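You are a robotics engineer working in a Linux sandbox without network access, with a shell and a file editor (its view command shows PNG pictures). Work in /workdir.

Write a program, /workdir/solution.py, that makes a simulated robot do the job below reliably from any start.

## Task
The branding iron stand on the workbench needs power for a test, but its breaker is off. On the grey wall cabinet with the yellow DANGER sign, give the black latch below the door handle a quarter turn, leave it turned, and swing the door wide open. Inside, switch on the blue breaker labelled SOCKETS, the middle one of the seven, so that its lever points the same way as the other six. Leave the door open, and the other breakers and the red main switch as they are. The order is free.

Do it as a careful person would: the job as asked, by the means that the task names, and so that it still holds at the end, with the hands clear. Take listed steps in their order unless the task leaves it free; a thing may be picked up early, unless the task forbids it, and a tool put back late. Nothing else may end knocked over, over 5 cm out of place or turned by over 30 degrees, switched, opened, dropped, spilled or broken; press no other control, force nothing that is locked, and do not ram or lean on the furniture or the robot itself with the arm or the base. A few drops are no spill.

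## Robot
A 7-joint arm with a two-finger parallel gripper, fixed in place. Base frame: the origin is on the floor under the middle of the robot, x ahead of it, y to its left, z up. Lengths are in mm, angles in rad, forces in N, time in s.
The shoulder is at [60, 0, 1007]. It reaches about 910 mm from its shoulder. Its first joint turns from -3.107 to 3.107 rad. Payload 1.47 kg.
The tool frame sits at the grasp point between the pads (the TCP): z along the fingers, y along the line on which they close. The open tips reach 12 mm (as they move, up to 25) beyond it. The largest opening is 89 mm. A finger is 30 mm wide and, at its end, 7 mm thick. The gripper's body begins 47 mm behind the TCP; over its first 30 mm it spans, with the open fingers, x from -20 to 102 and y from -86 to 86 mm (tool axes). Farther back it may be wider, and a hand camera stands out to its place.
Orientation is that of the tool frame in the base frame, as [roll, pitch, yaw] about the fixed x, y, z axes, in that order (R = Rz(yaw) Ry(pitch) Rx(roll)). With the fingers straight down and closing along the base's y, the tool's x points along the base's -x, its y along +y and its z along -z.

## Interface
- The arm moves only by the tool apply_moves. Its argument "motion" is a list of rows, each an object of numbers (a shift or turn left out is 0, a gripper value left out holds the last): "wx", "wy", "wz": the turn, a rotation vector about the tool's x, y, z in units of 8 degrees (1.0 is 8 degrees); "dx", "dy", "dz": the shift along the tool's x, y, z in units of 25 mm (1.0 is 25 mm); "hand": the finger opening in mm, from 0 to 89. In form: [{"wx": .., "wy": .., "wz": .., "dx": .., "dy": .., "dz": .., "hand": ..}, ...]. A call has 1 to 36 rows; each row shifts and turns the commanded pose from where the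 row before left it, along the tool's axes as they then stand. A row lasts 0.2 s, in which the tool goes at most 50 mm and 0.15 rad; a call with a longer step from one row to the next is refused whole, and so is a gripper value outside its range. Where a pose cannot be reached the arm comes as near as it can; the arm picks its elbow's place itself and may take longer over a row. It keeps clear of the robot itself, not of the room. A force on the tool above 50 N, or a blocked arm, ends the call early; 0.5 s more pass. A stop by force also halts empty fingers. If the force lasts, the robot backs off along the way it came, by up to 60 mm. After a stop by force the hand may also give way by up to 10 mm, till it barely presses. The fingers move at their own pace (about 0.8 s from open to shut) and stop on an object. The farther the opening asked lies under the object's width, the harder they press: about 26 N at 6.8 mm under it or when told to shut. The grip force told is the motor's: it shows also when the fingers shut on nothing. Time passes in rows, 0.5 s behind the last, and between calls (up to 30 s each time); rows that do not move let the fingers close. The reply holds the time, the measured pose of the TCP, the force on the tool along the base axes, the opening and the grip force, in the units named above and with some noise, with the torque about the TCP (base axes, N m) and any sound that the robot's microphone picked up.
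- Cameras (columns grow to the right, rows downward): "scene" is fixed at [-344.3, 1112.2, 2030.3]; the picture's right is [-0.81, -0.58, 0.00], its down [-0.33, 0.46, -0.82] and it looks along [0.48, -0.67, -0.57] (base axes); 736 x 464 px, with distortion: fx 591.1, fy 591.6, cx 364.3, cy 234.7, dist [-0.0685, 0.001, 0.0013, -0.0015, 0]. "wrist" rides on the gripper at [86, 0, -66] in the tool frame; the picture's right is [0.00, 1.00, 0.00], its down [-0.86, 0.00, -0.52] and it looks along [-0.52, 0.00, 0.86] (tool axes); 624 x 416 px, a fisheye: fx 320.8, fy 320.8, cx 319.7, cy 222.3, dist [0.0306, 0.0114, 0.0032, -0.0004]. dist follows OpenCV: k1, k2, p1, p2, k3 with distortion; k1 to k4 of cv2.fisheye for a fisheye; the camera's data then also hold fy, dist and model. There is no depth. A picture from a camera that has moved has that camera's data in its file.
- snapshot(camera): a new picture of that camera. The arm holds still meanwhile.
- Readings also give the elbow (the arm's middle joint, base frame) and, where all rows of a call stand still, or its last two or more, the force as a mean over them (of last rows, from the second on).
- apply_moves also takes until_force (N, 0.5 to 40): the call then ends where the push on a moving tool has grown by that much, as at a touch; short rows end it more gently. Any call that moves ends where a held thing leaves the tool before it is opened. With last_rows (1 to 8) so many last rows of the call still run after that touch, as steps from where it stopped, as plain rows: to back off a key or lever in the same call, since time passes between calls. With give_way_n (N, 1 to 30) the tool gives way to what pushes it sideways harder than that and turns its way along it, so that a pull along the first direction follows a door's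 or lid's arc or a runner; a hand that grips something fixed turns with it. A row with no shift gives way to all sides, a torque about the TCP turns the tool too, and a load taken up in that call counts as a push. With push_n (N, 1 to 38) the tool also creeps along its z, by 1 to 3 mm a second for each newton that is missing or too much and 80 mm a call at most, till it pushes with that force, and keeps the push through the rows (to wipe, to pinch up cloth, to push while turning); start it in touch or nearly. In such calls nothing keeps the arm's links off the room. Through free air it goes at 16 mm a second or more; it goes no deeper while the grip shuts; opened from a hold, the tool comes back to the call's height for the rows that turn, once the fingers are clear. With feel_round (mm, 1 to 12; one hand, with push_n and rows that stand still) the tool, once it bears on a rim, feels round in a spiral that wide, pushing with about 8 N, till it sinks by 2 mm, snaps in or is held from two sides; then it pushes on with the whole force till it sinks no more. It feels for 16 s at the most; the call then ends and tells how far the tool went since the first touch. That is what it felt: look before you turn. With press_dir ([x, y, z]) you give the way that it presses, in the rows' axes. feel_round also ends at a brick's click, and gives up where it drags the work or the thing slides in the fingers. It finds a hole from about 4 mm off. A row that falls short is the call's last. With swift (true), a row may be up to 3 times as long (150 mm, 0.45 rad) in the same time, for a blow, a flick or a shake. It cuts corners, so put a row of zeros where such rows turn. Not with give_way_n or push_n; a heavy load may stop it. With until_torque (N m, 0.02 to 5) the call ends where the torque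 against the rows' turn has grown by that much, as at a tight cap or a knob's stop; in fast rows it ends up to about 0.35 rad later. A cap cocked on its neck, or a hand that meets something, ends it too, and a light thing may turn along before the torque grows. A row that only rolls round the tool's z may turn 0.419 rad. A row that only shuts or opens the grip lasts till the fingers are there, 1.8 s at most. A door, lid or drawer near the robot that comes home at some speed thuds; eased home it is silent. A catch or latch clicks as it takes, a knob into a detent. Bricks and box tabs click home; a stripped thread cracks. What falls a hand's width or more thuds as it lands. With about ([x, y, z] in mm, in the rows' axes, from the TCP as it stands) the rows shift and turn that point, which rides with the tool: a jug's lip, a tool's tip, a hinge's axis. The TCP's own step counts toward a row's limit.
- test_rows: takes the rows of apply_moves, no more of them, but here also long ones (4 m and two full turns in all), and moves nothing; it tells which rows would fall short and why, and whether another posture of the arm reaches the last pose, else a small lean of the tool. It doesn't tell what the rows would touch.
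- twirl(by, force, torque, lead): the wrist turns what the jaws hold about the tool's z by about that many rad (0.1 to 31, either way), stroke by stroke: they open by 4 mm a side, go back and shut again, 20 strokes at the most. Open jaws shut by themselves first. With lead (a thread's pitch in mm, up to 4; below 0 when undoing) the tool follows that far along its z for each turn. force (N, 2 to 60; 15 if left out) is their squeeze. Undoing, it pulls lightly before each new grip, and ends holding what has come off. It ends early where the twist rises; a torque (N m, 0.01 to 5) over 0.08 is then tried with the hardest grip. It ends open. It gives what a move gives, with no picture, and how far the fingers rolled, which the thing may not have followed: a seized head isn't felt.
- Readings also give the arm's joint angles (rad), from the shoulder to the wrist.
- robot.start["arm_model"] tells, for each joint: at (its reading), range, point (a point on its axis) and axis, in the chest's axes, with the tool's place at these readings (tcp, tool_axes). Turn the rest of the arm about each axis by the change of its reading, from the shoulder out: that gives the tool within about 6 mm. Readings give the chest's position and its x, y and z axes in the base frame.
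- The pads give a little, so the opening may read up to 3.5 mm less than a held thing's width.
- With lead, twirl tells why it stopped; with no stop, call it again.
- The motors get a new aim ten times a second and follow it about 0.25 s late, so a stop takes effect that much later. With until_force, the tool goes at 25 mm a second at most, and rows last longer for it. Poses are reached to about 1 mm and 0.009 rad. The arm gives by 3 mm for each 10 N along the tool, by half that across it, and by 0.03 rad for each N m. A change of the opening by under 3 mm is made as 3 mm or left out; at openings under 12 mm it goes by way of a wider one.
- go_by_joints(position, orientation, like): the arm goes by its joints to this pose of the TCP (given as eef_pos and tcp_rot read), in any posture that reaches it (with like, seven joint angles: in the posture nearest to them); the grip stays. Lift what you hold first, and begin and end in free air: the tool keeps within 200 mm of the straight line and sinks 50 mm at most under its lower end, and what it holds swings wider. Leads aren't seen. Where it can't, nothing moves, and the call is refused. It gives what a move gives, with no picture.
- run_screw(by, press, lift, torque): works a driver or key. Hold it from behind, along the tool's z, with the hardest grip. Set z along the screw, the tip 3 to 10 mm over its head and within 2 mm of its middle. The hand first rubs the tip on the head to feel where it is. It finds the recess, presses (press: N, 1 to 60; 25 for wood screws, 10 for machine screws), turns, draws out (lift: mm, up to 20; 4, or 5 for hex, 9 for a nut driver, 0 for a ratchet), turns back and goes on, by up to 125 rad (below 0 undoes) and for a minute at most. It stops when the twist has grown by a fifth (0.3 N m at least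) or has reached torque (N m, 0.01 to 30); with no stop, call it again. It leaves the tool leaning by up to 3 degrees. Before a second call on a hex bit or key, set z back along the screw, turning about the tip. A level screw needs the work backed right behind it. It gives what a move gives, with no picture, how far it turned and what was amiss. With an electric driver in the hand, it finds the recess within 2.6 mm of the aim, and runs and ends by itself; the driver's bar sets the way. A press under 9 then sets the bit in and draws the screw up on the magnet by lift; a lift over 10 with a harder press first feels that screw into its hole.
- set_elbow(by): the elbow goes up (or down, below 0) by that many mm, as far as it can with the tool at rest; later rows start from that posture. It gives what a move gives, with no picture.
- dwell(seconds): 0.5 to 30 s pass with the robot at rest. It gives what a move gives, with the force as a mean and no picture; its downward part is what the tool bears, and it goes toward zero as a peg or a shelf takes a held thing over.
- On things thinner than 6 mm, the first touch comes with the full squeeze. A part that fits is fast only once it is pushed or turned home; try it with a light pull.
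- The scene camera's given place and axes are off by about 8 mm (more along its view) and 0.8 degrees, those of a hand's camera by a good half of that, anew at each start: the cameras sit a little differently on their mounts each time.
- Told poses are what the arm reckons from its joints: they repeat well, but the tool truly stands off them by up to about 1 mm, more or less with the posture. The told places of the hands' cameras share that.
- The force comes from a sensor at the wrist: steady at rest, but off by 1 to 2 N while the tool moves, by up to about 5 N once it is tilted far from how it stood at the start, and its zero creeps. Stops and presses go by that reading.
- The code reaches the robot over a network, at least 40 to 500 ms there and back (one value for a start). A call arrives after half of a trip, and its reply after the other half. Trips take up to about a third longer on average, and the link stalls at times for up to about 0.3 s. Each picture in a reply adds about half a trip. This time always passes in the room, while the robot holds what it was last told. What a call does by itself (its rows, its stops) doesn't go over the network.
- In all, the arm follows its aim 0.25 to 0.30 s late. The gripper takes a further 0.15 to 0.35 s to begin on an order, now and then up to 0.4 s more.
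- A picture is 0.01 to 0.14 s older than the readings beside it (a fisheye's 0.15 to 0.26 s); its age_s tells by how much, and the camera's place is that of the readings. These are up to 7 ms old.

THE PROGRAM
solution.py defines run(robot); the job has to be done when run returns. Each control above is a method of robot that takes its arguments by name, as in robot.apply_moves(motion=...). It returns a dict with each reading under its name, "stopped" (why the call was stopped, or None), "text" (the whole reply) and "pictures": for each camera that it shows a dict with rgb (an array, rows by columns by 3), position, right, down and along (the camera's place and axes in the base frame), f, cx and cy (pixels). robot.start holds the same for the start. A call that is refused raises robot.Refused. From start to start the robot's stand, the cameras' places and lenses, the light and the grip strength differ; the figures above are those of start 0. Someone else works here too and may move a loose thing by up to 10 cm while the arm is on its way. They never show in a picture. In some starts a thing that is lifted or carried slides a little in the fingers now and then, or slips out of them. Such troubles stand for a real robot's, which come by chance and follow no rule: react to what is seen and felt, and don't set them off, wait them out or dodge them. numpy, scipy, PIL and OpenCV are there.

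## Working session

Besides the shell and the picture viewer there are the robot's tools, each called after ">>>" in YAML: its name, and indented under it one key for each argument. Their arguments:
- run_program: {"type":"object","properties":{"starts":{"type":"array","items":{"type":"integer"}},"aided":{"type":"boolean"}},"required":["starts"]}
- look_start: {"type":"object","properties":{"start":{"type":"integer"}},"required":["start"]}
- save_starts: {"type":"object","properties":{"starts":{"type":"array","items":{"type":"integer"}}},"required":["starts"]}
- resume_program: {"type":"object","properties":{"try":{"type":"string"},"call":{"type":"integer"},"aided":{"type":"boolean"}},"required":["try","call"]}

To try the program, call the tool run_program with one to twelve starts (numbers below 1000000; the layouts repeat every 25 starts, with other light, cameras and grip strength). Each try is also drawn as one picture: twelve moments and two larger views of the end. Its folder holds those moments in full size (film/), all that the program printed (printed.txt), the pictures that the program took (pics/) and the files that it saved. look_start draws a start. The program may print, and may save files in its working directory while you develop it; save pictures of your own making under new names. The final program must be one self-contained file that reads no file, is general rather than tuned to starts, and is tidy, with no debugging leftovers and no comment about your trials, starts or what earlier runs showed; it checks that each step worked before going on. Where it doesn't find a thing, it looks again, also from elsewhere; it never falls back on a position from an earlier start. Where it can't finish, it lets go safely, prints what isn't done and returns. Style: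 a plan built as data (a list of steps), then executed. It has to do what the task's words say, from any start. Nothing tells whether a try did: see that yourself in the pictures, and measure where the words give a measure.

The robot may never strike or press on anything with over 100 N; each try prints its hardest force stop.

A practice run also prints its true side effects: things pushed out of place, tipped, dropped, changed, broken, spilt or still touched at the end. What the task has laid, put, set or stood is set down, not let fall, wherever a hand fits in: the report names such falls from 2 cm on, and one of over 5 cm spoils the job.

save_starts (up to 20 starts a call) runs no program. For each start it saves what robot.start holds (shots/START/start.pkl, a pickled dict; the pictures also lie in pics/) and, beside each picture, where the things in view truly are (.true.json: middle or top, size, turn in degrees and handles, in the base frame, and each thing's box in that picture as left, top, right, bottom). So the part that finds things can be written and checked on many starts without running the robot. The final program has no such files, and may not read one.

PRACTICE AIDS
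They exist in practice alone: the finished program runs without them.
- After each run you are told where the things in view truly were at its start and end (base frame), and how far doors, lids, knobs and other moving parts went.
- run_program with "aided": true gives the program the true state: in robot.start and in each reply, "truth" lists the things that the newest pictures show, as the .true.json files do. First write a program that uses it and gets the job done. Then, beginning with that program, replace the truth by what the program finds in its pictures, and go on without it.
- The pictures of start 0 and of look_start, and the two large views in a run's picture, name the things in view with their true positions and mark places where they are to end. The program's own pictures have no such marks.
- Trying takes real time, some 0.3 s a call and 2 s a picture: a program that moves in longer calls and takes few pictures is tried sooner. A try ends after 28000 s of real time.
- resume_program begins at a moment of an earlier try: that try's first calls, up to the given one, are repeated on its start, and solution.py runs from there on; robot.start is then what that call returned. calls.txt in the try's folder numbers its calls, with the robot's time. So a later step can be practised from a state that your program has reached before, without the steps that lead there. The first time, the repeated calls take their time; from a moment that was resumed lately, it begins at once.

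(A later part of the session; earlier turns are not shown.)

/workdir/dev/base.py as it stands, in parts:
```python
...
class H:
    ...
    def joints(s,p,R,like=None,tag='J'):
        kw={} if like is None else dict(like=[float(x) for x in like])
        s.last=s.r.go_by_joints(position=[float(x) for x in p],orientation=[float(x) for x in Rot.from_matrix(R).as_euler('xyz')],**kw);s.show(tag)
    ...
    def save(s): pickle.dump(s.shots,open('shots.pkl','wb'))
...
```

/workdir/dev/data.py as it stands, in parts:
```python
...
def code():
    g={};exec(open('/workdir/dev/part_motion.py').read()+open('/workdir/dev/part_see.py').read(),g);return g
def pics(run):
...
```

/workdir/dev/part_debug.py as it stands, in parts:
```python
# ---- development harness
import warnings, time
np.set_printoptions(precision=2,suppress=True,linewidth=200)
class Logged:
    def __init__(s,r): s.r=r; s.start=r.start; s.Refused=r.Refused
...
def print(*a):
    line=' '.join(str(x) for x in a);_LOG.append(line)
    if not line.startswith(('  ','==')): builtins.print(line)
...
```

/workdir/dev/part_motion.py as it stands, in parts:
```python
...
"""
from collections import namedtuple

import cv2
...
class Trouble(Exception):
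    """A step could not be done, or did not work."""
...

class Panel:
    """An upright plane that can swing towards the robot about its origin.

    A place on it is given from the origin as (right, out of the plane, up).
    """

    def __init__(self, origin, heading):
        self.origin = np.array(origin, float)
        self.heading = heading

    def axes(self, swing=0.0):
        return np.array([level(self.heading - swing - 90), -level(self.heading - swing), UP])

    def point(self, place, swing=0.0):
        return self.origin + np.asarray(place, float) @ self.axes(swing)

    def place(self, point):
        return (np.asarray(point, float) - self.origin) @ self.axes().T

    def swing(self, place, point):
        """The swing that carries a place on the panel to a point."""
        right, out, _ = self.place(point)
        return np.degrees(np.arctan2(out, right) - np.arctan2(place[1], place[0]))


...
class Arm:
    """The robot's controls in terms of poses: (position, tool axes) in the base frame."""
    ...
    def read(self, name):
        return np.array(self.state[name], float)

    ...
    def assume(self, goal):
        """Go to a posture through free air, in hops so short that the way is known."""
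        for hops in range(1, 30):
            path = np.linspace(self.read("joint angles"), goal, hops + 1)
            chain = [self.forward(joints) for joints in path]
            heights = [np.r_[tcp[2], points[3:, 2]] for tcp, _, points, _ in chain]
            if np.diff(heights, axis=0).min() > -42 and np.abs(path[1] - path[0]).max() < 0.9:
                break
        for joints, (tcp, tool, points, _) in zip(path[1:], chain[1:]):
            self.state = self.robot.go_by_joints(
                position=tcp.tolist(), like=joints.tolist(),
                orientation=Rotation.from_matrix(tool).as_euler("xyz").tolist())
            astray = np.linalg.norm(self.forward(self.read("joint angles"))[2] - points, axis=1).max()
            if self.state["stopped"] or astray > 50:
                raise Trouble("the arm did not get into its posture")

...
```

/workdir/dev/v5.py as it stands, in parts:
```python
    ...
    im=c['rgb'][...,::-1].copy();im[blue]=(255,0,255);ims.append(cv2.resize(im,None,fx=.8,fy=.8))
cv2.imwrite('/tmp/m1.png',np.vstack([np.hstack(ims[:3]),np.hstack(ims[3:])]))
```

>>> run_program:
  starts: [1003,2013,3014,4015,5016,6017,7019,8020,9021,10022,11023,12024]

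```text
start 1003: the program ran to its end; ended at 261 s after 144 calls; force stops 0; side effects: none; picture: runs/018_start1003/film.png
truly, at the start (base frame, mm): distribution board door latch middle [596.0, 98.0, 1150.0], turned to -0.0 degrees (shut 0.0, open 90.0); distribution board door middle [630.0, 349.0, 1300.0], turned to 0.0 degrees (shut 0.0, open 110.0); distribution board main switch middle [667.0, -10.0, 1305.0], turned to 90.0 degrees (shut 0.0, open 90.0)
truly, at the end (base frame, mm): distribution board door middle [355.0, 719.0, 1300.0], turned to 110.0 degrees (shut 0.0, open 110.0); sockets breaker middle [698.0, 350.0, 1303.0], turned to 30.0 degrees (shut -30.0, open 30.0); machines breaker middle [698.0, 420.0, 1303.0], turned to 30.0 degrees (shut -30.0, open 30.0); lights breaker middle [698.0, 280.0, 1303.0], turned to 30.0 degrees (shut -30.0, open 30.0); air breaker middle [698.0, 490.0, 1303.0], turned to 30.0 degrees (shut -30.0, open 30.0); door breaker middle [698.0, 210.0, 1303.0], turned to 30.0 degrees (shut -30.0, open 30.0); crane breaker middle [698.0, 560.0, 1303.0], turned to 30.0 degrees (shut -30.0, open 30.0); heat breaker middle [698.0, 140.0, 1303.0], turned to 30.0 degrees (shut -30.0, open 30.0); distribution board main switch middle [667.0, -10.0, 1305.0], turned to 90.0 degrees (shut 0.0, open 90.0)
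truly, parts that move: distribution board door latch turns from 0 (shut) to 90 (open) degrees: -0 at the start, -0 to 90 on the way, 90 at the end; distribution board door turns from 0 (shut) to 110 (open) degrees: 0 at the start, 0 to 110 on the way, 110 at the end; distribution board main switch turns from 0 (shut) to 90 (open) degrees: 90 at the start, 90 to 90 on the way, 90 at the end; sockets breaker turns from -30 (shut) to 30 (open) degrees: -30 at the start, -30 to 30 on the way, 30 at the end; machines breaker turns from -30 (shut) to 30 (open) degrees: 30 at the start, 30 to 30 on the way, 30 at the end; air breaker turns from -30 (shut) to 30 (open) degrees: 30 at the start, 30 to 30 on the way, 30 at the end; lights breaker turns from -30 (shut) to 30 (open) degrees: 30 at the start, 30 to 30 on the way, 30 at the end; crane breaker turns from -30 (shut) to 30 (open) degrees: 30 at the start, 30 to 30 on the way, 30 at the end
The latch is turned, the door stands wide open and the SOCKETS breaker is on.

start 2013: the program ran to its end; ended at 242 s after 136 calls; force stops 0; side effects: none; picture: runs/018_start2013/film.png
truly, at the start (base frame, mm): distribution board door latch middle [496.0, 98.0, 1150.0], turned to -0.0 degrees (shut 0.0, open 90.0); distribution board door middle [530.0, 349.0, 1300.0], turned to 0.0 degrees (shut 0.0, open 110.0)
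truly, at the end (base frame, mm): distribution board door middle [255.0, 719.0, 1300.0], turned to 110.0 degrees (shut 0.0, open 110.0); sockets breaker middle [598.0, 350.0, 1303.0], turned to 30.0 degrees (shut -30.0, open 30.0); lights breaker middle [598.0, 280.0, 1303.0], turned to 30.0 degrees (shut -30.0, open 30.0); machines breaker middle [598.0, 420.0, 1303.0], turned to 30.0 degrees (shut -30.0, open 30.0); door breaker middle [598.0, 210.0, 1303.0], turned to 30.0 degrees (shut -30.0, open 30.0); air breaker middle [598.0, 490.0, 1303.0], turned to 30.0 degrees (shut -30.0, open 30.0); heat breaker middle [598.0, 140.0, 1303.0], turned to 30.0 degrees (shut -30.0, open 30.0); crane breaker middle [598.0, 560.0, 1303.0], turned to 30.0 degrees (shut -30.0, open 30.0); distribution board main switch middle [567.0, -10.0, 1305.0], turned to 90.0 degrees (shut 0.0, open 90.0)
truly, parts that move: distribution board door latch turns from 0 (shut) to 90 (open) degrees: -0 at the start, -0 to 90 on the way, 90 at the end; distribution board door turns from 0 (shut) to 110 (open) degrees: 0 at the start, 0 to 110 on the way, 110 at the end; distribution board main switch turns from 0 (shut) to 90 (open) degrees: 90 at the start, 90 to 90 on the way, 90 at the end; sockets breaker turns from -30 (shut) to 30 (open) degrees: -30 at the start, -30 to 30 on the way, 30 at the end; machines breaker turns from -30 (shut) to 30 (open) degrees: 30 at the start, 30 to 30 on the way, 30 at the end; air breaker turns from -30 (shut) to 30 (open) degrees: 30 at the start, 30 to 30 on the way, 30 at the end; lights breaker turns from -30 (shut) to 30 (open) degrees: 30 at the start, 30 to 30 on the way, 30 at the end; crane breaker turns from -30 (shut) to 30 (open) degrees: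 30 at the start, 30 to 30 on the way, 30 at the end
The latch is turned, the door stands wide open and the SOCKETS breaker is on.

start 3014: the program ran to its end; ended at 270 s after 135 calls; force stops 0; side effects: none; picture: runs/018_start3014/film.png
truly, at the start (base frame, mm): distribution board door latch middle [546.0, 98.0, 1150.0], turned to -0.0 degrees (shut 0.0, open 90.0); distribution board door middle [580.0, 349.0, 1300.0], turned to 0.0 degrees (shut 0.0, open 110.0); distribution board main switch middle [617.0, -10.0, 1305.0], turned to 90.0 degrees (shut 0.0, open 90.0)
truly, at the end (base frame, mm): distribution board door middle [305.0, 719.0, 1300.0], turned to 110.0 degrees (shut 0.0, open 110.0); sockets breaker middle [648.0, 350.0, 1303.0], turned to 30.0 degrees (shut -30.0, open 30.0); machines breaker middle [648.0, 420.0, 1303.0], turned to 30.0 degrees (shut -30.0, open 30.0); lights breaker middle [648.0, 280.0, 1303.0], turned to 30.0 degrees (shut -30.0, open 30.0); air breaker middle [648.0, 490.0, 1303.0], turned to 30.0 degrees (shut -30.0, open 30.0); door breaker middle [648.0, 210.0, 1303.0], turned to 30.0 degrees (shut -30.0, open 30.0); crane breaker middle [648.0, 560.0, 1303.0], turned to 30.0 degrees (shut -30.0, open 30.0); heat breaker middle [648.0, 140.0, 1303.0], turned to 30.0 degrees (shut -30.0, open 30.0); distribution board main switch middle [617.0, -10.0, 1305.0], turned to 90.0 degrees (shut 0.0, open 90.0)
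truly, parts that move: distribution board door latch turns from 0 (shut) to 90 (open) degrees: -0 at the start, -0 to 90 on the way, 90 at the end; distribution board door turns from 0 (shut) to 110 (open) degrees: 0 at the start, 0 to 110 on the way, 110 at the end; distribution board main switch turns from 0 (shut) to 90 (open) degrees: 90 at the start, 90 to 90 on the way, 90 at the end; sockets breaker turns from -30 (shut) to 30 (open) degrees: -30 at the start, -30 to 30 on the way, 30 at the end; machines breaker turns from -30 (shut) to 30 (open) degrees: 30 at the start, 30 to 30 on the way, 30 at the end; air breaker turns from -30 (shut) to 30 (open) degrees: 30 at the start, 30 to 30 on the way, 30 at the end; lights breaker turns from -30 (shut) to 30 (open) degrees: 30 at the start, 30 to 30 on the way, 30 at the end; crane breaker turns from -30 (shut) to 30 (open) degrees: 30 at the start, 30 to 30 on the way, 30 at the end
The latch is turned, the door stands wide open and the SOCKETS breaker is on.

start 4015: the program ran to its end; ended at 230 s after 137 calls; force stops 0; side effects: none; picture: runs/018_start4015/film.png
truly, at the start (base frame, mm): distribution board door latch middle [496.0, 98.0, 1150.0], turned to -0.0 degrees (shut 0.0, open 90.0); distribution board door middle [530.0, 349.0, 1300.0], turned to 0.0 degrees (shut 0.0, open 110.0); distribution board main switch middle [567.0, -10.0, 1305.0], turned to 90.0 degrees (shut 0.0, open 90.0)
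truly, at the end (base frame, mm): distribution board door middle [255.0, 719.0, 1300.0], turned to 110.0 degrees (shut 0.0, open 110.0); sockets breaker middle [598.0, 350.0, 1303.0], turned to 30.0 degrees (shut -30.0, open 30.0); machines breaker middle [598.0, 420.0, 1303.0], turned to 30.0 degrees (shut -30.0, open 30.0); lights breaker middle [598.0, 280.0, 1303.0], turned to 30.0 degrees (shut -30.0, open 30.0); air breaker middle [598.0, 490.0, 1303.0], turned to 30.0 degrees (shut -30.0, open 30.0); door breaker middle [598.0, 210.0, 1303.0], turned to 30.0 degrees (shut -30.0, open 30.0); crane breaker middle [598.0, 560.0, 1303.0], turned to 30.0 degrees (shut -30.0, open 30.0); heat breaker middle [598.0, 140.0, 1303.0], turned to 30.0 degrees (shut -30.0, open 30.0); distribution board main switch middle [567.0, -10.0, 1305.0], turned to 90.0 degrees (shut 0.0, open 90.0)
truly, parts that move: distribution board door latch turns from 0 (shut) to 90 (open) degrees: -0 at the start, -0 to 90 on the way, 90 at the end; distribution board door turns from 0 (shut) to 110 (open) degrees: 0 at the start, 0 to 110 on the way, 110 at the end; distribution board main switch turns from 0 (shut) to 90 (open) degrees: 90 at the start, 90 to 90 on the way, 90 at the end; sockets breaker turns from -30 (shut) to 30 (open) degrees: -30 at the start, -30 to 30 on the way, 30 at the end; machines breaker turns from -30 (shut) to 30 (open) degrees: 30 at the start, 30 to 30 on the way, 30 at the end; air breaker turns from -30 (shut) to 30 (open) degrees: 30 at the start, 30 to 30 on the way, 30 at the end; lights breaker turns from -30 (shut) to 30 (open) degrees: 30 at the start, 30 to 30 on the way, 30 at the end; crane breaker turns from -30 (shut) to 30 (open) degrees: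 30 at the start, 30 to 30 on the way, 30 at the end
The latch is turned, the door stands wide open and the SOCKETS breaker is on.

start 5016: the program ran to its end; ended at 231 s after 136 calls; force stops 0; side effects: none; picture: runs/018_start5016/film.png
truly, at the start (base frame, mm): distribution board door latch middle [546.0, 98.0, 1150.0], turned to -0.0 degrees (shut 0.0, open 90.0); distribution board door middle [580.0, 349.0, 1300.0], turned to 0.0 degrees (shut 0.0, open 110.0); distribution board main switch middle [617.0, -10.0, 1305.0], turned to 90.0 degrees (shut 0.0, open 90.0)
truly, at the end (base frame, mm): distribution board door middle [305.0, 719.0, 1300.0], turned to 110.0 degrees (shut 0.0, open 110.0); sockets breaker middle [648.0, 350.0, 1303.0], turned to 30.0 degrees (shut -30.0, open 30.0); lights breaker middle [648.0, 280.0, 1303.0], turned to 30.0 degrees (shut -30.0, open 30.0); machines breaker middle [648.0, 420.0, 1303.0], turned to 30.0 degrees (shut -30.0, open 30.0); door breaker middle [648.0, 210.0, 1303.0], turned to 30.0 degrees (shut -30.0, open 30.0); air breaker middle [648.0, 490.0, 1303.0], turned to 30.0 degrees (shut -30.0, open 30.0); heat breaker middle [648.0, 140.0, 1303.0], turned to 30.0 degrees (shut -30.0, open 30.0); crane breaker middle [648.0, 560.0, 1303.0], turned to 30.0 degrees (shut -30.0, open 30.0); distribution board main switch middle [617.0, -10.0, 1305.0], turned to 90.0 degrees (shut 0.0, open 90.0)
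truly, parts that move: distribution board door latch turns from 0 (shut) to 90 (open) degrees: -0 at the start, -0 to 90 on the way, 90 at the end; distribution board door turns from 0 (shut) to 110 (open) degrees: 0 at the start, 0 to 110 on the way, 110 at the end; distribution board main switch turns from 0 (shut) to 90 (open) degrees: 90 at the start, 90 to 90 on the way, 90 at the end; sockets breaker turns from -30 (shut) to 30 (open) degrees: -30 at the start, -30 to 30 on the way, 30 at the end; machines breaker turns from -30 (shut) to 30 (open) degrees: 30 at the start, 30 to 30 on the way, 30 at the end; air breaker turns from -30 (shut) to 30 (open) degrees: 30 at the start, 30 to 30 on the way, 30 at the end; lights breaker turns from -30 (shut) to 30 (open) degrees: 30 at the start, 30 to 30 on the way, 30 at the end; crane breaker turns from -30 (shut) to 30 (open) degrees: 30 at the start, 30 to 30 on the way, 30 at the end
The latch is turned, the door stands wide open and the SOCKETS breaker is on.

start 6017: the program ran to its end; ended at 241 s after 138 calls; force stops 0; side effects: none; picture: runs/018_start6017/film.png
truly, at the start (base frame, mm): distribution board door latch middle [546.0, 98.0, 1150.0], turned to -0.0 degrees (shut 0.0, open 90.0); distribution board door middle [580.0, 349.0, 1300.0], turned to 0.0 degrees (shut 0.0, open 110.0); distribution board main switch middle [617.0, -10.0, 1305.0], turned to 90.0 degrees (shut 0.0, open 90.0)
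truly, at the end (base frame, mm): distribution board door middle [305.0, 719.0, 1300.0], turned to 110.0 degrees (shut 0.0, open 110.0); sockets breaker middle [648.0, 350.0, 1303.0], turned to 30.0 degrees (shut -30.0, open 30.0); machines breaker middle [648.0, 420.0, 1303.0], turned to 30.0 degrees (shut -30.0, open 30.0); lights breaker middle [648.0, 280.0, 1303.0], turned to 30.0 degrees (shut -30.0, open 30.0); air breaker middle [648.0, 490.0, 1303.0], turned to 30.0 degrees (shut -30.0, open 30.0); door breaker middle [648.0, 210.0, 1303.0], turned to 30.0 degrees (shut -30.0, open 30.0); crane breaker middle [648.0, 560.0, 1303.0], turned to 30.0 degrees (shut -30.0, open 30.0); heat breaker middle [648.0, 140.0, 1303.0], turned to 30.0 degrees (shut -30.0, open 30.0); distribution board main switch middle [617.0, -10.0, 1305.0], turned to 90.0 degrees (shut 0.0, open 90.0)
truly, parts that move: distribution board door latch turns from 0 (shut) to 90 (open) degrees: -0 at the start, -0 to 90 on the way, 90 at the end; distribution board door turns from 0 (shut) to 110 (open) degrees: 0 at the start, 0 to 110 on the way, 110 at the end; distribution board main switch turns from 0 (shut) to 90 (open) degrees: 90 at the start, 90 to 90 on the way, 90 at the end; sockets breaker turns from -30 (shut) to 30 (open) degrees: -30 at the start, -30 to 30 on the way, 30 at the end; machines breaker turns from -30 (shut) to 30 (open) degrees: 30 at the start, 30 to 30 on the way, 30 at the end; air breaker turns from -30 (shut) to 30 (open) degrees: 30 at the start, 30 to 30 on the way, 30 at the end; lights breaker turns from -30 (shut) to 30 (open) degrees: 30 at the start, 30 to 30 on the way, 30 at the end; crane breaker turns from -30 (shut) to 30 (open) degrees: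 30 at the start, 30 to 30 on the way, 30 at the end
The latch is turned, the door stands wide open and the SOCKETS breaker is on.

start 7019: the program ran to its end; ended at 264 s after 136 calls; force stops 0; side effects: none; picture: runs/018_start7019/film.png
truly, at the start (base frame, mm): distribution board door latch middle [546.0, 98.0, 1150.0], turned to -0.0 degrees (shut 0.0, open 90.0); distribution board door middle [580.0, 349.0, 1300.0], turned to 0.0 degrees (shut 0.0, open 110.0); distribution board main switch middle [617.0, -10.0, 1305.0], turned to 90.0 degrees (shut 0.0, open 90.0)
truly, at the end (base frame, mm): distribution board door middle [305.0, 719.0, 1300.0], turned to 110.0 degrees (shut 0.0, open 110.0); sockets breaker middle [648.0, 350.0, 1303.0], turned to 30.0 degrees (shut -30.0, open 30.0); lights breaker middle [648.0, 280.0, 1303.0], turned to 30.0 degrees (shut -30.0, open 30.0); machines breaker middle [648.0, 420.0, 1303.0], turned to 30.0 degrees (shut -30.0, open 30.0); door breaker middle [648.0, 210.0, 1303.0], turned to 30.0 degrees (shut -30.0, open 30.0); air breaker middle [648.0, 490.0, 1303.0], turned to 30.0 degrees (shut -30.0, open 30.0); heat breaker middle [648.0, 140.0, 1303.0], turned to 30.0 degrees (shut -30.0, open 30.0); crane breaker middle [648.0, 560.0, 1303.0], turned to 30.0 degrees (shut -30.0, open 30.0); distribution board main switch middle [617.0, -10.0, 1305.0], turned to 90.0 degrees (shut 0.0, open 90.0)
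truly, parts that move: distribution board door latch turns from 0 (shut) to 90 (open) degrees: -0 at the start, -0 to 90 on the way, 90 at the end; distribution board door turns from 0 (shut) to 110 (open) degrees: 0 at the start, 0 to 110 on the way, 110 at the end; distribution board main switch turns from 0 (shut) to 90 (open) degrees: 90 at the start, 90 to 90 on the way, 90 at the end; sockets breaker turns from -30 (shut) to 30 (open) degrees: -30 at the start, -30 to 30 on the way, 30 at the end; machines breaker turns from -30 (shut) to 30 (open) degrees: 30 at the start, 30 to 30 on the way, 30 at the end; air breaker turns from -30 (shut) to 30 (open) degrees: 30 at the start, 30 to 30 on the way, 30 at the end; lights breaker turns from -30 (shut) to 30 (open) degrees: 30 at the start, 30 to 30 on the way, 30 at the end; crane breaker turns from -30 (shut) to 30 (open) degrees: 30 at the start, 30 to 30 on the way, 30 at the end
The latch is turned, the door stands wide open and the SOCKETS breaker is on.

start 8020: the program ran to its end; ended at 280 s after 136 calls; force stops 0; side effects: none; picture: runs/018_start8020/film.png
truly, at the start (base frame, mm): distribution board door latch middle [546.0, 98.0, 1150.0], turned to -0.0 degrees (shut 0.0, open 90.0); distribution board door middle [580.0, 349.0, 1300.0], turned to 0.0 degrees (shut 0.0, open 110.0); distribution board main switch middle [617.0, -10.0, 1305.0], turned to 90.0 degrees (shut 0.0, open 90.0)
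truly, at the end (base frame, mm): distribution board door middle [305.0, 719.0, 1300.0], turned to 110.0 degrees (shut 0.0, open 110.0); sockets breaker middle [648.0, 350.0, 1303.0], turned to 30.0 degrees (shut -30.0, open 30.0); machines breaker middle [648.0, 420.0, 1303.0], turned to 30.0 degrees (shut -30.0, open 30.0); lights breaker middle [648.0, 280.0, 1303.0], turned to 30.0 degrees (shut -30.0, open 30.0); air breaker middle [648.0, 490.0, 1303.0], turned to 30.0 degrees (shut -30.0, open 30.0); door breaker middle [648.0, 210.0, 1303.0], turned to 30.0 degrees (shut -30.0, open 30.0); crane breaker middle [648.0, 560.0, 1303.0], turned to 30.0 degrees (shut -30.0, open 30.0); heat breaker middle [648.0, 140.0, 1303.0], turned to 30.0 degrees (shut -30.0, open 30.0); distribution board main switch middle [617.0, -10.0, 1305.0], turned to 90.0 degrees (shut 0.0, open 90.0)
truly, parts that move: distribution board door latch turns from 0 (shut) to 90 (open) degrees: -0 at the start, -0 to 90 on the way, 90 at the end; distribution board door turns from 0 (shut) to 110 (open) degrees: 0 at the start, 0 to 110 on the way, 110 at the end; distribution board main switch turns from 0 (shut) to 90 (open) degrees: 90 at the start, 90 to 90 on the way, 90 at the end; sockets breaker turns from -30 (shut) to 30 (open) degrees: -30 at the start, -30 to 30 on the way, 30 at the end; machines breaker turns from -30 (shut) to 30 (open) degrees: 30 at the start, 30 to 30 on the way, 30 at the end; air breaker turns from -30 (shut) to 30 (open) degrees: 30 at the start, 30 to 30 on the way, 30 at the end; lights breaker turns from -30 (shut) to 30 (open) degrees: 30 at the start, 30 to 30 on the way, 30 at the end; crane breaker turns from -30 (shut) to 30 (open) degrees: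 30 at the start, 30 to 30 on the way, 30 at the end
solution.py:464: UserWarning: Gimbal lock detected. Setting third angle to zero since it is not possible to uniquely determine all angles.
  self.arm.travel(*poses[0], HAND_FORWARD)
The latch is turned, the door stands wide open and the SOCKETS breaker is on.

start 9021: the program ran to its end; ended at 220 s after 136 calls; force stops 0; side effects: none; picture: runs/018_start9021/film.png
truly, at the start (base frame, mm): distribution board door latch middle [546.0, 98.0, 1150.0], turned to -0.0 degrees (shut 0.0, open 90.0); distribution board door middle [580.0, 349.0, 1300.0], turned to 0.0 degrees (shut 0.0, open 110.0); distribution board main switch middle [617.0, -10.0, 1305.0], turned to 90.0 degrees (shut 0.0, open 90.0)
truly, at the end (base frame, mm): distribution board door middle [305.0, 719.0, 1300.0], turned to 110.0 degrees (shut 0.0, open 110.0); sockets breaker middle [648.0, 350.0, 1303.0], turned to 30.0 degrees (shut -30.0, open 30.0); machines breaker middle [648.0, 420.0, 1303.0], turned to 30.0 degrees (shut -30.0, open 30.0); lights breaker middle [648.0, 280.0, 1303.0], turned to 30.0 degrees (shut -30.0, open 30.0); air breaker middle [648.0, 490.0, 1303.0], turned to 30.0 degrees (shut -30.0, open 30.0); door breaker middle [648.0, 210.0, 1303.0], turned to 30.0 degrees (shut -30.0, open 30.0); crane breaker middle [648.0, 560.0, 1303.0], turned to 30.0 degrees (shut -30.0, open 30.0); heat breaker middle [648.0, 140.0, 1303.0], turned to 30.0 degrees (shut -30.0, open 30.0); distribution board main switch middle [617.0, -10.0, 1305.0], turned to 90.0 degrees (shut 0.0, open 90.0)
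truly, parts that move: distribution board door latch turns from 0 (shut) to 90 (open) degrees: -0 at the start, -0 to 90 on the way, 90 at the end; distribution board door turns from 0 (shut) to 110 (open) degrees: 0 at the start, 0 to 110 on the way, 110 at the end; distribution board main switch turns from 0 (shut) to 90 (open) degrees: 90 at the start, 90 to 90 on the way, 90 at the end; sockets breaker turns from -30 (shut) to 30 (open) degrees: -30 at the start, -30 to 30 on the way, 30 at the end; machines breaker turns from -30 (shut) to 30 (open) degrees: 30 at the start, 30 to 30 on the way, 30 at the end; air breaker turns from -30 (shut) to 30 (open) degrees: 30 at the start, 30 to 30 on the way, 30 at the end; lights breaker turns from -30 (shut) to 30 (open) degrees: 30 at the start, 30 to 30 on the way, 30 at the end; crane breaker turns from -30 (shut) to 30 (open) degrees: 30 at the start, 30 to 30 on the way, 30 at the end
The latch is turned, the door stands wide open and the SOCKETS breaker is on.

start 10022: the program ran to its end; ended at 242 s after 139 calls; force stops 0; side effects: none; picture: runs/018_start10022/film.png
truly, at the start (base frame, mm): distribution board door latch middle [546.0, 98.0, 1150.0], turned to -0.0 degrees (shut 0.0, open 90.0); distribution board door middle [580.0, 349.0, 1300.0], turned to 0.0 degrees (shut 0.0, open 110.0); distribution board main switch middle [617.0, -10.0, 1305.0], turned to 90.0 degrees (shut 0.0, open 90.0)
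truly, at the end (base frame, mm): distribution board door middle [305.0, 719.0, 1300.0], turned to 110.0 degrees (shut 0.0, open 110.0); sockets breaker middle [648.0, 350.0, 1303.0], turned to 30.0 degrees (shut -30.0, open 30.0); machines breaker middle [648.0, 420.0, 1303.0], turned to 30.0 degrees (shut -30.0, open 30.0); lights breaker middle [648.0, 280.0, 1303.0], turned to 30.0 degrees (shut -30.0, open 30.0); air breaker middle [648.0, 490.0, 1303.0], turned to 30.0 degrees (shut -30.0, open 30.0); door breaker middle [648.0, 210.0, 1303.0], turned to 30.0 degrees (shut -30.0, open 30.0); crane breaker middle [648.0, 560.0, 1303.0], turned to 30.0 degrees (shut -30.0, open 30.0); heat breaker middle [648.0, 140.0, 1303.0], turned to 30.0 degrees (shut -30.0, open 30.0); distribution board main switch middle [617.0, -10.0, 1305.0], turned to 90.0 degrees (shut 0.0, open 90.0)
truly, parts that move: distribution board door latch turns from 0 (shut) to 90 (open) degrees: -0 at the start, -0 to 90 on the way, 90 at the end; distribution board door turns from 0 (shut) to 110 (open) degrees: 0 at the start, 0 to 110 on the way, 110 at the end; distribution board main switch turns from 0 (shut) to 90 (open) degrees: 90 at the start, 90 to 90 on the way, 90 at the end; sockets breaker turns from -30 (shut) to 30 (open) degrees: -30 at the start, -30 to 30 on the way, 30 at the end; machines breaker turns from -30 (shut) to 30 (open) degrees: 30 at the start, 30 to 30 on the way, 30 at the end; air breaker turns from -30 (shut) to 30 (open) degrees: 30 at the start, 30 to 30 on the way, 30 at the end; lights breaker turns from -30 (shut) to 30 (open) degrees: 30 at the start, 30 to 30 on the way, 30 at the end; crane breaker turns from -30 (shut) to 30 (open) degrees: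 30 at the start, 30 to 30 on the way, 30 at the end
solution.py:464: UserWarning: Gimbal lock detected. Setting third angle to zero since it is not possible to uniquely determine all angles.
  self.arm.travel(*poses[0], HAND_FORWARD)
The latch is turned, the door stands wide open and the SOCKETS breaker is on.

start 11023: the program ran to its end; ended at 257 s after 136 calls; force stops 0; side effects: none; picture: runs/018_start11023/film.png
truly, at the start (base frame, mm): distribution board door latch middle [546.0, 98.0, 1150.0], turned to -0.0 degrees (shut 0.0, open 90.0); distribution board door middle [580.0, 349.0, 1300.0], turned to 0.0 degrees (shut 0.0, open 110.0); distribution board main switch middle [617.0, -10.0, 1305.0], turned to 90.0 degrees (shut 0.0, open 90.0)
truly, at the end (base frame, mm): distribution board door middle [305.0, 719.0, 1300.0], turned to 110.0 degrees (shut 0.0, open 110.0); sockets breaker middle [648.0, 350.0, 1303.0], turned to 30.0 degrees (shut -30.0, open 30.0); machines breaker middle [648.0, 420.0, 1303.0], turned to 30.0 degrees (shut -30.0, open 30.0); lights breaker middle [648.0, 280.0, 1303.0], turned to 30.0 degrees (shut -30.0, open 30.0); air breaker middle [648.0, 490.0, 1303.0], turned to 30.0 degrees (shut -30.0, open 30.0); door breaker middle [648.0, 210.0, 1303.0], turned to 30.0 degrees (shut -30.0, open 30.0); crane breaker middle [648.0, 560.0, 1303.0], turned to 30.0 degrees (shut -30.0, open 30.0); heat breaker middle [648.0, 140.0, 1303.0], turned to 30.0 degrees (shut -30.0, open 30.0); distribution board main switch middle [617.0, -10.0, 1305.0], turned to 90.0 degrees (shut 0.0, open 90.0)
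truly, parts that move: distribution board door latch turns from 0 (shut) to 90 (open) degrees: -0 at the start, -0 to 90 on the way, 90 at the end; distribution board door turns from 0 (shut) to 110 (open) degrees: 0 at the start, 0 to 110 on the way, 110 at the end; distribution board main switch turns from 0 (shut) to 90 (open) degrees: 90 at the start, 90 to 90 on the way, 90 at the end; sockets breaker turns from -30 (shut) to 30 (open) degrees: -30 at the start, -30 to 30 on the way, 30 at the end; machines breaker turns from -30 (shut) to 30 (open) degrees: 30 at the start, 30 to 30 on the way, 30 at the end; air breaker turns from -30 (shut) to 30 (open) degrees: 30 at the start, 30 to 30 on the way, 30 at the end; lights breaker turns from -30 (shut) to 30 (open) degrees: 30 at the start, 30 to 30 on the way, 30 at the end; crane breaker turns from -30 (shut) to 30 (open) degrees: 30 at the start, 30 to 30 on the way, 30 at the end
The latch is turned, the door stands wide open and the SOCKETS breaker is on.

start 12024: the program ran to its end; ended at 229 s after 137 calls; force stops 0; side effects: none; picture: runs/018_start12024/film.png
truly, at the start (base frame, mm): distribution board door latch middle [546.0, 98.0, 1150.0], turned to -0.0 degrees (shut 0.0, open 90.0); distribution board door middle [580.0, 349.0, 1300.0], turned to 0.0 degrees (shut 0.0, open 110.0); distribution board main switch middle [617.0, -10.0, 1305.0], turned to 90.0 degrees (shut 0.0, open 90.0)
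truly, at the end (base frame, mm): distribution board door middle [305.0, 719.0, 1300.0], turned to 110.0 degrees (shut 0.0, open 110.0); sockets breaker middle [648.0, 350.0, 1303.0], turned to 30.0 degrees (shut -30.0, open 30.0); machines breaker middle [648.0, 420.0, 1303.0], turned to 30.0 degrees (shut -30.0, open 30.0); lights breaker middle [648.0, 280.0, 1303.0], turned to 30.0 degrees (shut -30.0, open 30.0); air breaker middle [648.0, 490.0, 1303.0], turned to 30.0 degrees (shut -30.0, open 30.0); door breaker middle [648.0, 210.0, 1303.0], turned to 30.0 degrees (shut -30.0, open 30.0); crane breaker middle [648.0, 560.0, 1303.0], turned to 30.0 degrees (shut -30.0, open 30.0); heat breaker middle [648.0, 140.0, 1303.0], turned to 30.0 degrees (shut -30.0, open 30.0); distribution board main switch middle [617.0, -10.0, 1305.0], turned to 90.0 degrees (shut 0.0, open 90.0)
truly, parts that move: distribution board door latch turns from 0 (shut) to 90 (open) degrees: -0 at the start, -0 to 90 on the way, 90 at the end; distribution board door turns from 0 (shut) to 110 (open) degrees: 0 at the start, 0 to 110 on the way, 110 at the end; distribution board main switch turns from 0 (shut) to 90 (open) degrees: 90 at the start, 90 to 90 on the way, 90 at the end; sockets breaker turns from -30 (shut) to 30 (open) degrees: -30 at the start, -30 to 30 on the way, 30 at the end; machines breaker turns from -30 (shut) to 30 (open) degrees: 30 at the start, 30 to 30 on the way, 30 at the end; air breaker turns from -30 (shut) to 30 (open) degrees: 30 at the start, 30 to 30 on the way, 30 at the end; lights breaker turns from -30 (shut) to 30 (open) degrees: 30 at the start, 30 to 30 on the way, 30 at the end; crane breaker turns from -30 (shut) to 30 (open) degrees: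 30 at the start, 30 to 30 on the way, 30 at the end
The latch is turned, the door stands wide open and the SOCKETS breaker is on.
```

```bash
cd /workdir/dev; for r in ../runs/018_*; do echo -n "$(basename $r):$(grep -c snapshot $r/calls.txt) "; done; echo
python - <<'E'
import glob
from PIL import Image
fs=sorted(glob.glob('/workdir/runs/018_*/film.png'))
W=Image.new('RGB',(1500,4*156))
for k,f in enumerate(fs):
    i=Image.open(f).convert('RGB');W.paste(i.crop((0,600,1280,1000)).resize((500,156),Image.LANCZOS),(k%3*500,k//3*156))
W.save('/tmp/m1.png')
s=open('part_motion.py').read()
s=s.replace('from collections import namedtuple\n','import warnings\nfrom collections import namedtuple\n')
s=s.replace('''            self.state = self.robot.go_by_joints(
                position=tcp.tolist(), like=joints.tolist(),
                orientation=Rotation.from_matrix(tool).as_euler("xyz").tolist())
''','''            self.state = self.robot.go_by_joints(position=tcp.tolist(), orientation=roll_pitch_yaw(tool),
                                                 like=joints.tolist())
''')
s=s.replace('''class Panel:''','''def roll_pitch_yaw(axes):
    """With the camera straight on top, roll and yaw are not unique; any pair that fits will do."""
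    with warnings.catch_warnings():
        warnings.filterwarnings("ignore", "Gimbal lock")
        return Rotation.from_matrix(axes).as_euler("xyz").tolist()


class Panel:''')
open('part_motion.py','w').write(s)
E
cat > part_inject.py <<'E'

# ---- forced detours
N={}
_ff=find_fittings
def find_fittings(views,door,near):
    r=_ff(views,door,near);N['f']=N.get('f',0)+1
    return (r[0]+(-26,0,0),r[1]) if N['f']==1 else r
_move=Arm.move
def move(self,*poses,**kw):
    if kw.get('until_force')==25:
        N['pull']=N.get('pull',0)+1
        if N['pull']==4: raise Trouble('forced')
    return _move(self,*poses,**kw)
Arm.move=move
E
cat part_motion.py part_see.py part_job.py part_debug.py part_inject.py > ../solution.py
```

```text
018_start10022:13 018_start1003:13 018_start11023:13 018_start12024:13 018_start2013:13 018_start3014:13 018_start4015:13 018_start5016:13 018_start6017:13 018_start7019:13 018_start8020:13 018_start9021:13 
```

View /tmp/m1.png

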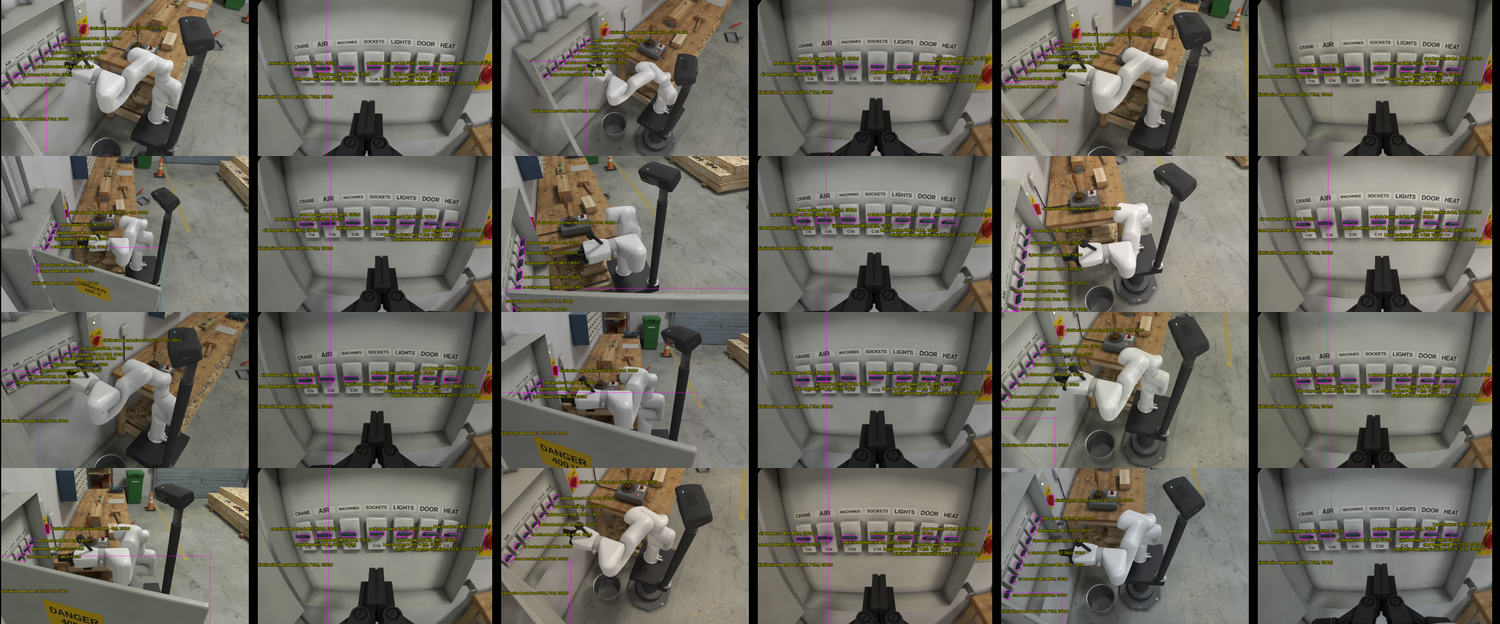

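>>> run_program:
  starts: [4]

```text
start 4: the program ran to its end; ended at 127 s after 93 calls; force stops 0; side effects: none; picture: runs/019_start4/film.png
truly, at the start (base frame, mm): distribution board door latch middle [496.0, 98.0, 1150.0], turned to -0.0 degrees (shut 0.0, open 90.0); distribution board door middle [530.0, 349.0, 1300.0], turned to 0.0 degrees (shut 0.0, open 110.0); distribution board main switch middle [567.0, -10.0, 1305.0], turned to 90.0 degrees (shut 0.0, open 90.0)
truly, at the end (base frame, mm): distribution board door latch middle [415.0, 115.0, 1157.0], turned to 90.0 degrees (shut 0.0, open 90.0); distribution board door middle [486.0, 351.0, 1300.0], turned to 8.9 degrees (shut 0.0, open 110.0); distribution board main switch middle [567.0, -10.0, 1305.0], turned to 90.0 degrees (shut 0.0, open 90.0)
truly, parts that move: distribution board door latch turns from 0 (shut) to 90 (open) degrees: -0 at the start, -0 to 90 on the way, 90 at the end; distribution board door turns from 0 (shut) to 110 (open) degrees: 0 at the start, 0 to 8.9 on the way, 8.9 at the end; distribution board main switch turns from 0 (shut) to 90 (open) degrees: 90 at the start, 90 to 90 on the way, 90 at the end
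Could not pull the door ajar: forced.
Not done: pull the door ajar; swing the door wide open; find the seven breakers; switch on the SOCKETS breaker; draw the hand clear.
```

```bash
cd /workdir/dev; grep "^==" ../runs/019_start4/log.txt | grep -v ">" ; tail -6 ../runs/019_start4/log.txt | sed 's/ q \[[^]]*\]//' | cut -c1-170; cat part_motion.py part_see.py part_job.py > ../solution.py; python -c "import ast;ast.parse(open('../solution.py').read());print('parses')"; grep -n -i "open(\|truth\|forced\|debug\|Logged\|import " ../solution.py; awk 'length>110{print FNR": "length}' ../solution.py; tail -42 ../solution.py; md5sum ../solution.py
```

```text
== raise the hand to look ahead
== find the door with the DANGER sign
== find its latch and its handle
== feel for the latch
== feel for the latch
== give the latch a quarter turn
== pull the door ajar
  . 121.1 n 7 [427.3, 109.6, 1297.6] z [ 0.85  0.42 -0.31] roll -0.4 F [-0.3, -2.5, 0.6] T [-0.02, 0.25, -0.1] w 11.6 22.5  []
  . 123.1 n 7 [401.4, 114.7, 1297.6] z [ 0.85  0.43 -0.31] roll -0.3 F [0.5, 0.8, 3.3] T [0.27, 0.04, -0.19] w 11.6 22.9  []
Could not pull the door ajar: forced.
  . 124.4 n 1 [401.7, 114.2, 1296.9] z [ 0.85  0.43 -0.31] roll 0.2 F [0.1, 0.1, 0.3] T [0.0, 0.08, -0.08] w 36.5 0.1  []
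  . 126.6 n 2 [367.3, 96.6, 1310.1] z [ 0.85  0.43 -0.31] roll 0.1 F [0.0, 0.1, 0.1] T [0.03, 0.05, -0.08] w 36.5 0.0  []
Not done: pull the door ajar; swing the door wide open; find the seven breakers; switch on the SOCKETS breaker; draw the hand clear.
parses
6:import warnings
7:from collections import namedtuple
9:import cv2
10:import numpy as np
11:from scipy import ndimage, optimize
12:from scipy.spatial.transform import Rotation
            if self.door is not None:
                arm.back_off(40)
        except (Trouble, arm.robot.Refused) as trouble:
            print(f"Could not draw the hand back: {trouble}.")


Step = namedtuple("Step", "what act done tries")

PLAN = [
    Step("raise the hand to look ahead", Job.raise_hand, lambda job: job.arm.is_at(LOOKOUTS[0][0]), 1),
    Step("find the door with the DANGER sign", Job.survey_door, lambda job: job.door is not None, 1),
    Step("find its latch and its handle", Job.survey_fittings, lambda job: job.handle is not None, 1),
    Step("feel for the latch", Job.feel_latch, lambda job: job.latch_felt, 3),
    Step("give the latch a quarter turn", Job.turn_latch, lambda job: job.tilt > TURNED, 3),
    Step("pull the door ajar", Job.pull_ajar, lambda job: job.swing > AJAR - 2, 3),
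    Step("swing the door wide open", Job.push_wide, lambda job: job.swing >= WIDE_OPEN, 1),
    Step("find the seven breakers", Job.reach_in, lambda job: job.levers is not None, 1),
    Step("switch on the SOCKETS breaker", Job.flip_breaker, lambda job: abs(job.throw()) < ALIKE, 3),
    Step("draw the hand clear", Job.withdraw, lambda job: job.arm.is_at(job.parking()[0]), 1),
]


def perform(step, job):
    """Carry out a step, again if need be, until its check holds."""
    for _ in range(step.tries):
        if not step.done(job):
            step.act(job)
    if not step.done(job):
        raise Trouble("it did not work")


def run(robot):
    job = Job(robot)
    for number, step in enumerate(PLAN):
        try:
            perform(step, job)
        except (Trouble, robot.Refused) as trouble:
            print(f"Could not {step.what}: {trouble}.")
            job.let_go()
            print("Not done: " + "; ".join(left.what for left in PLAN[number:]) + ".")
            return
    print("The latch is turned, the door stands wide open and the SOCKETS breaker is on.")
cf2c22e5f7880e8b968096b02e957490  ../solution.py
```

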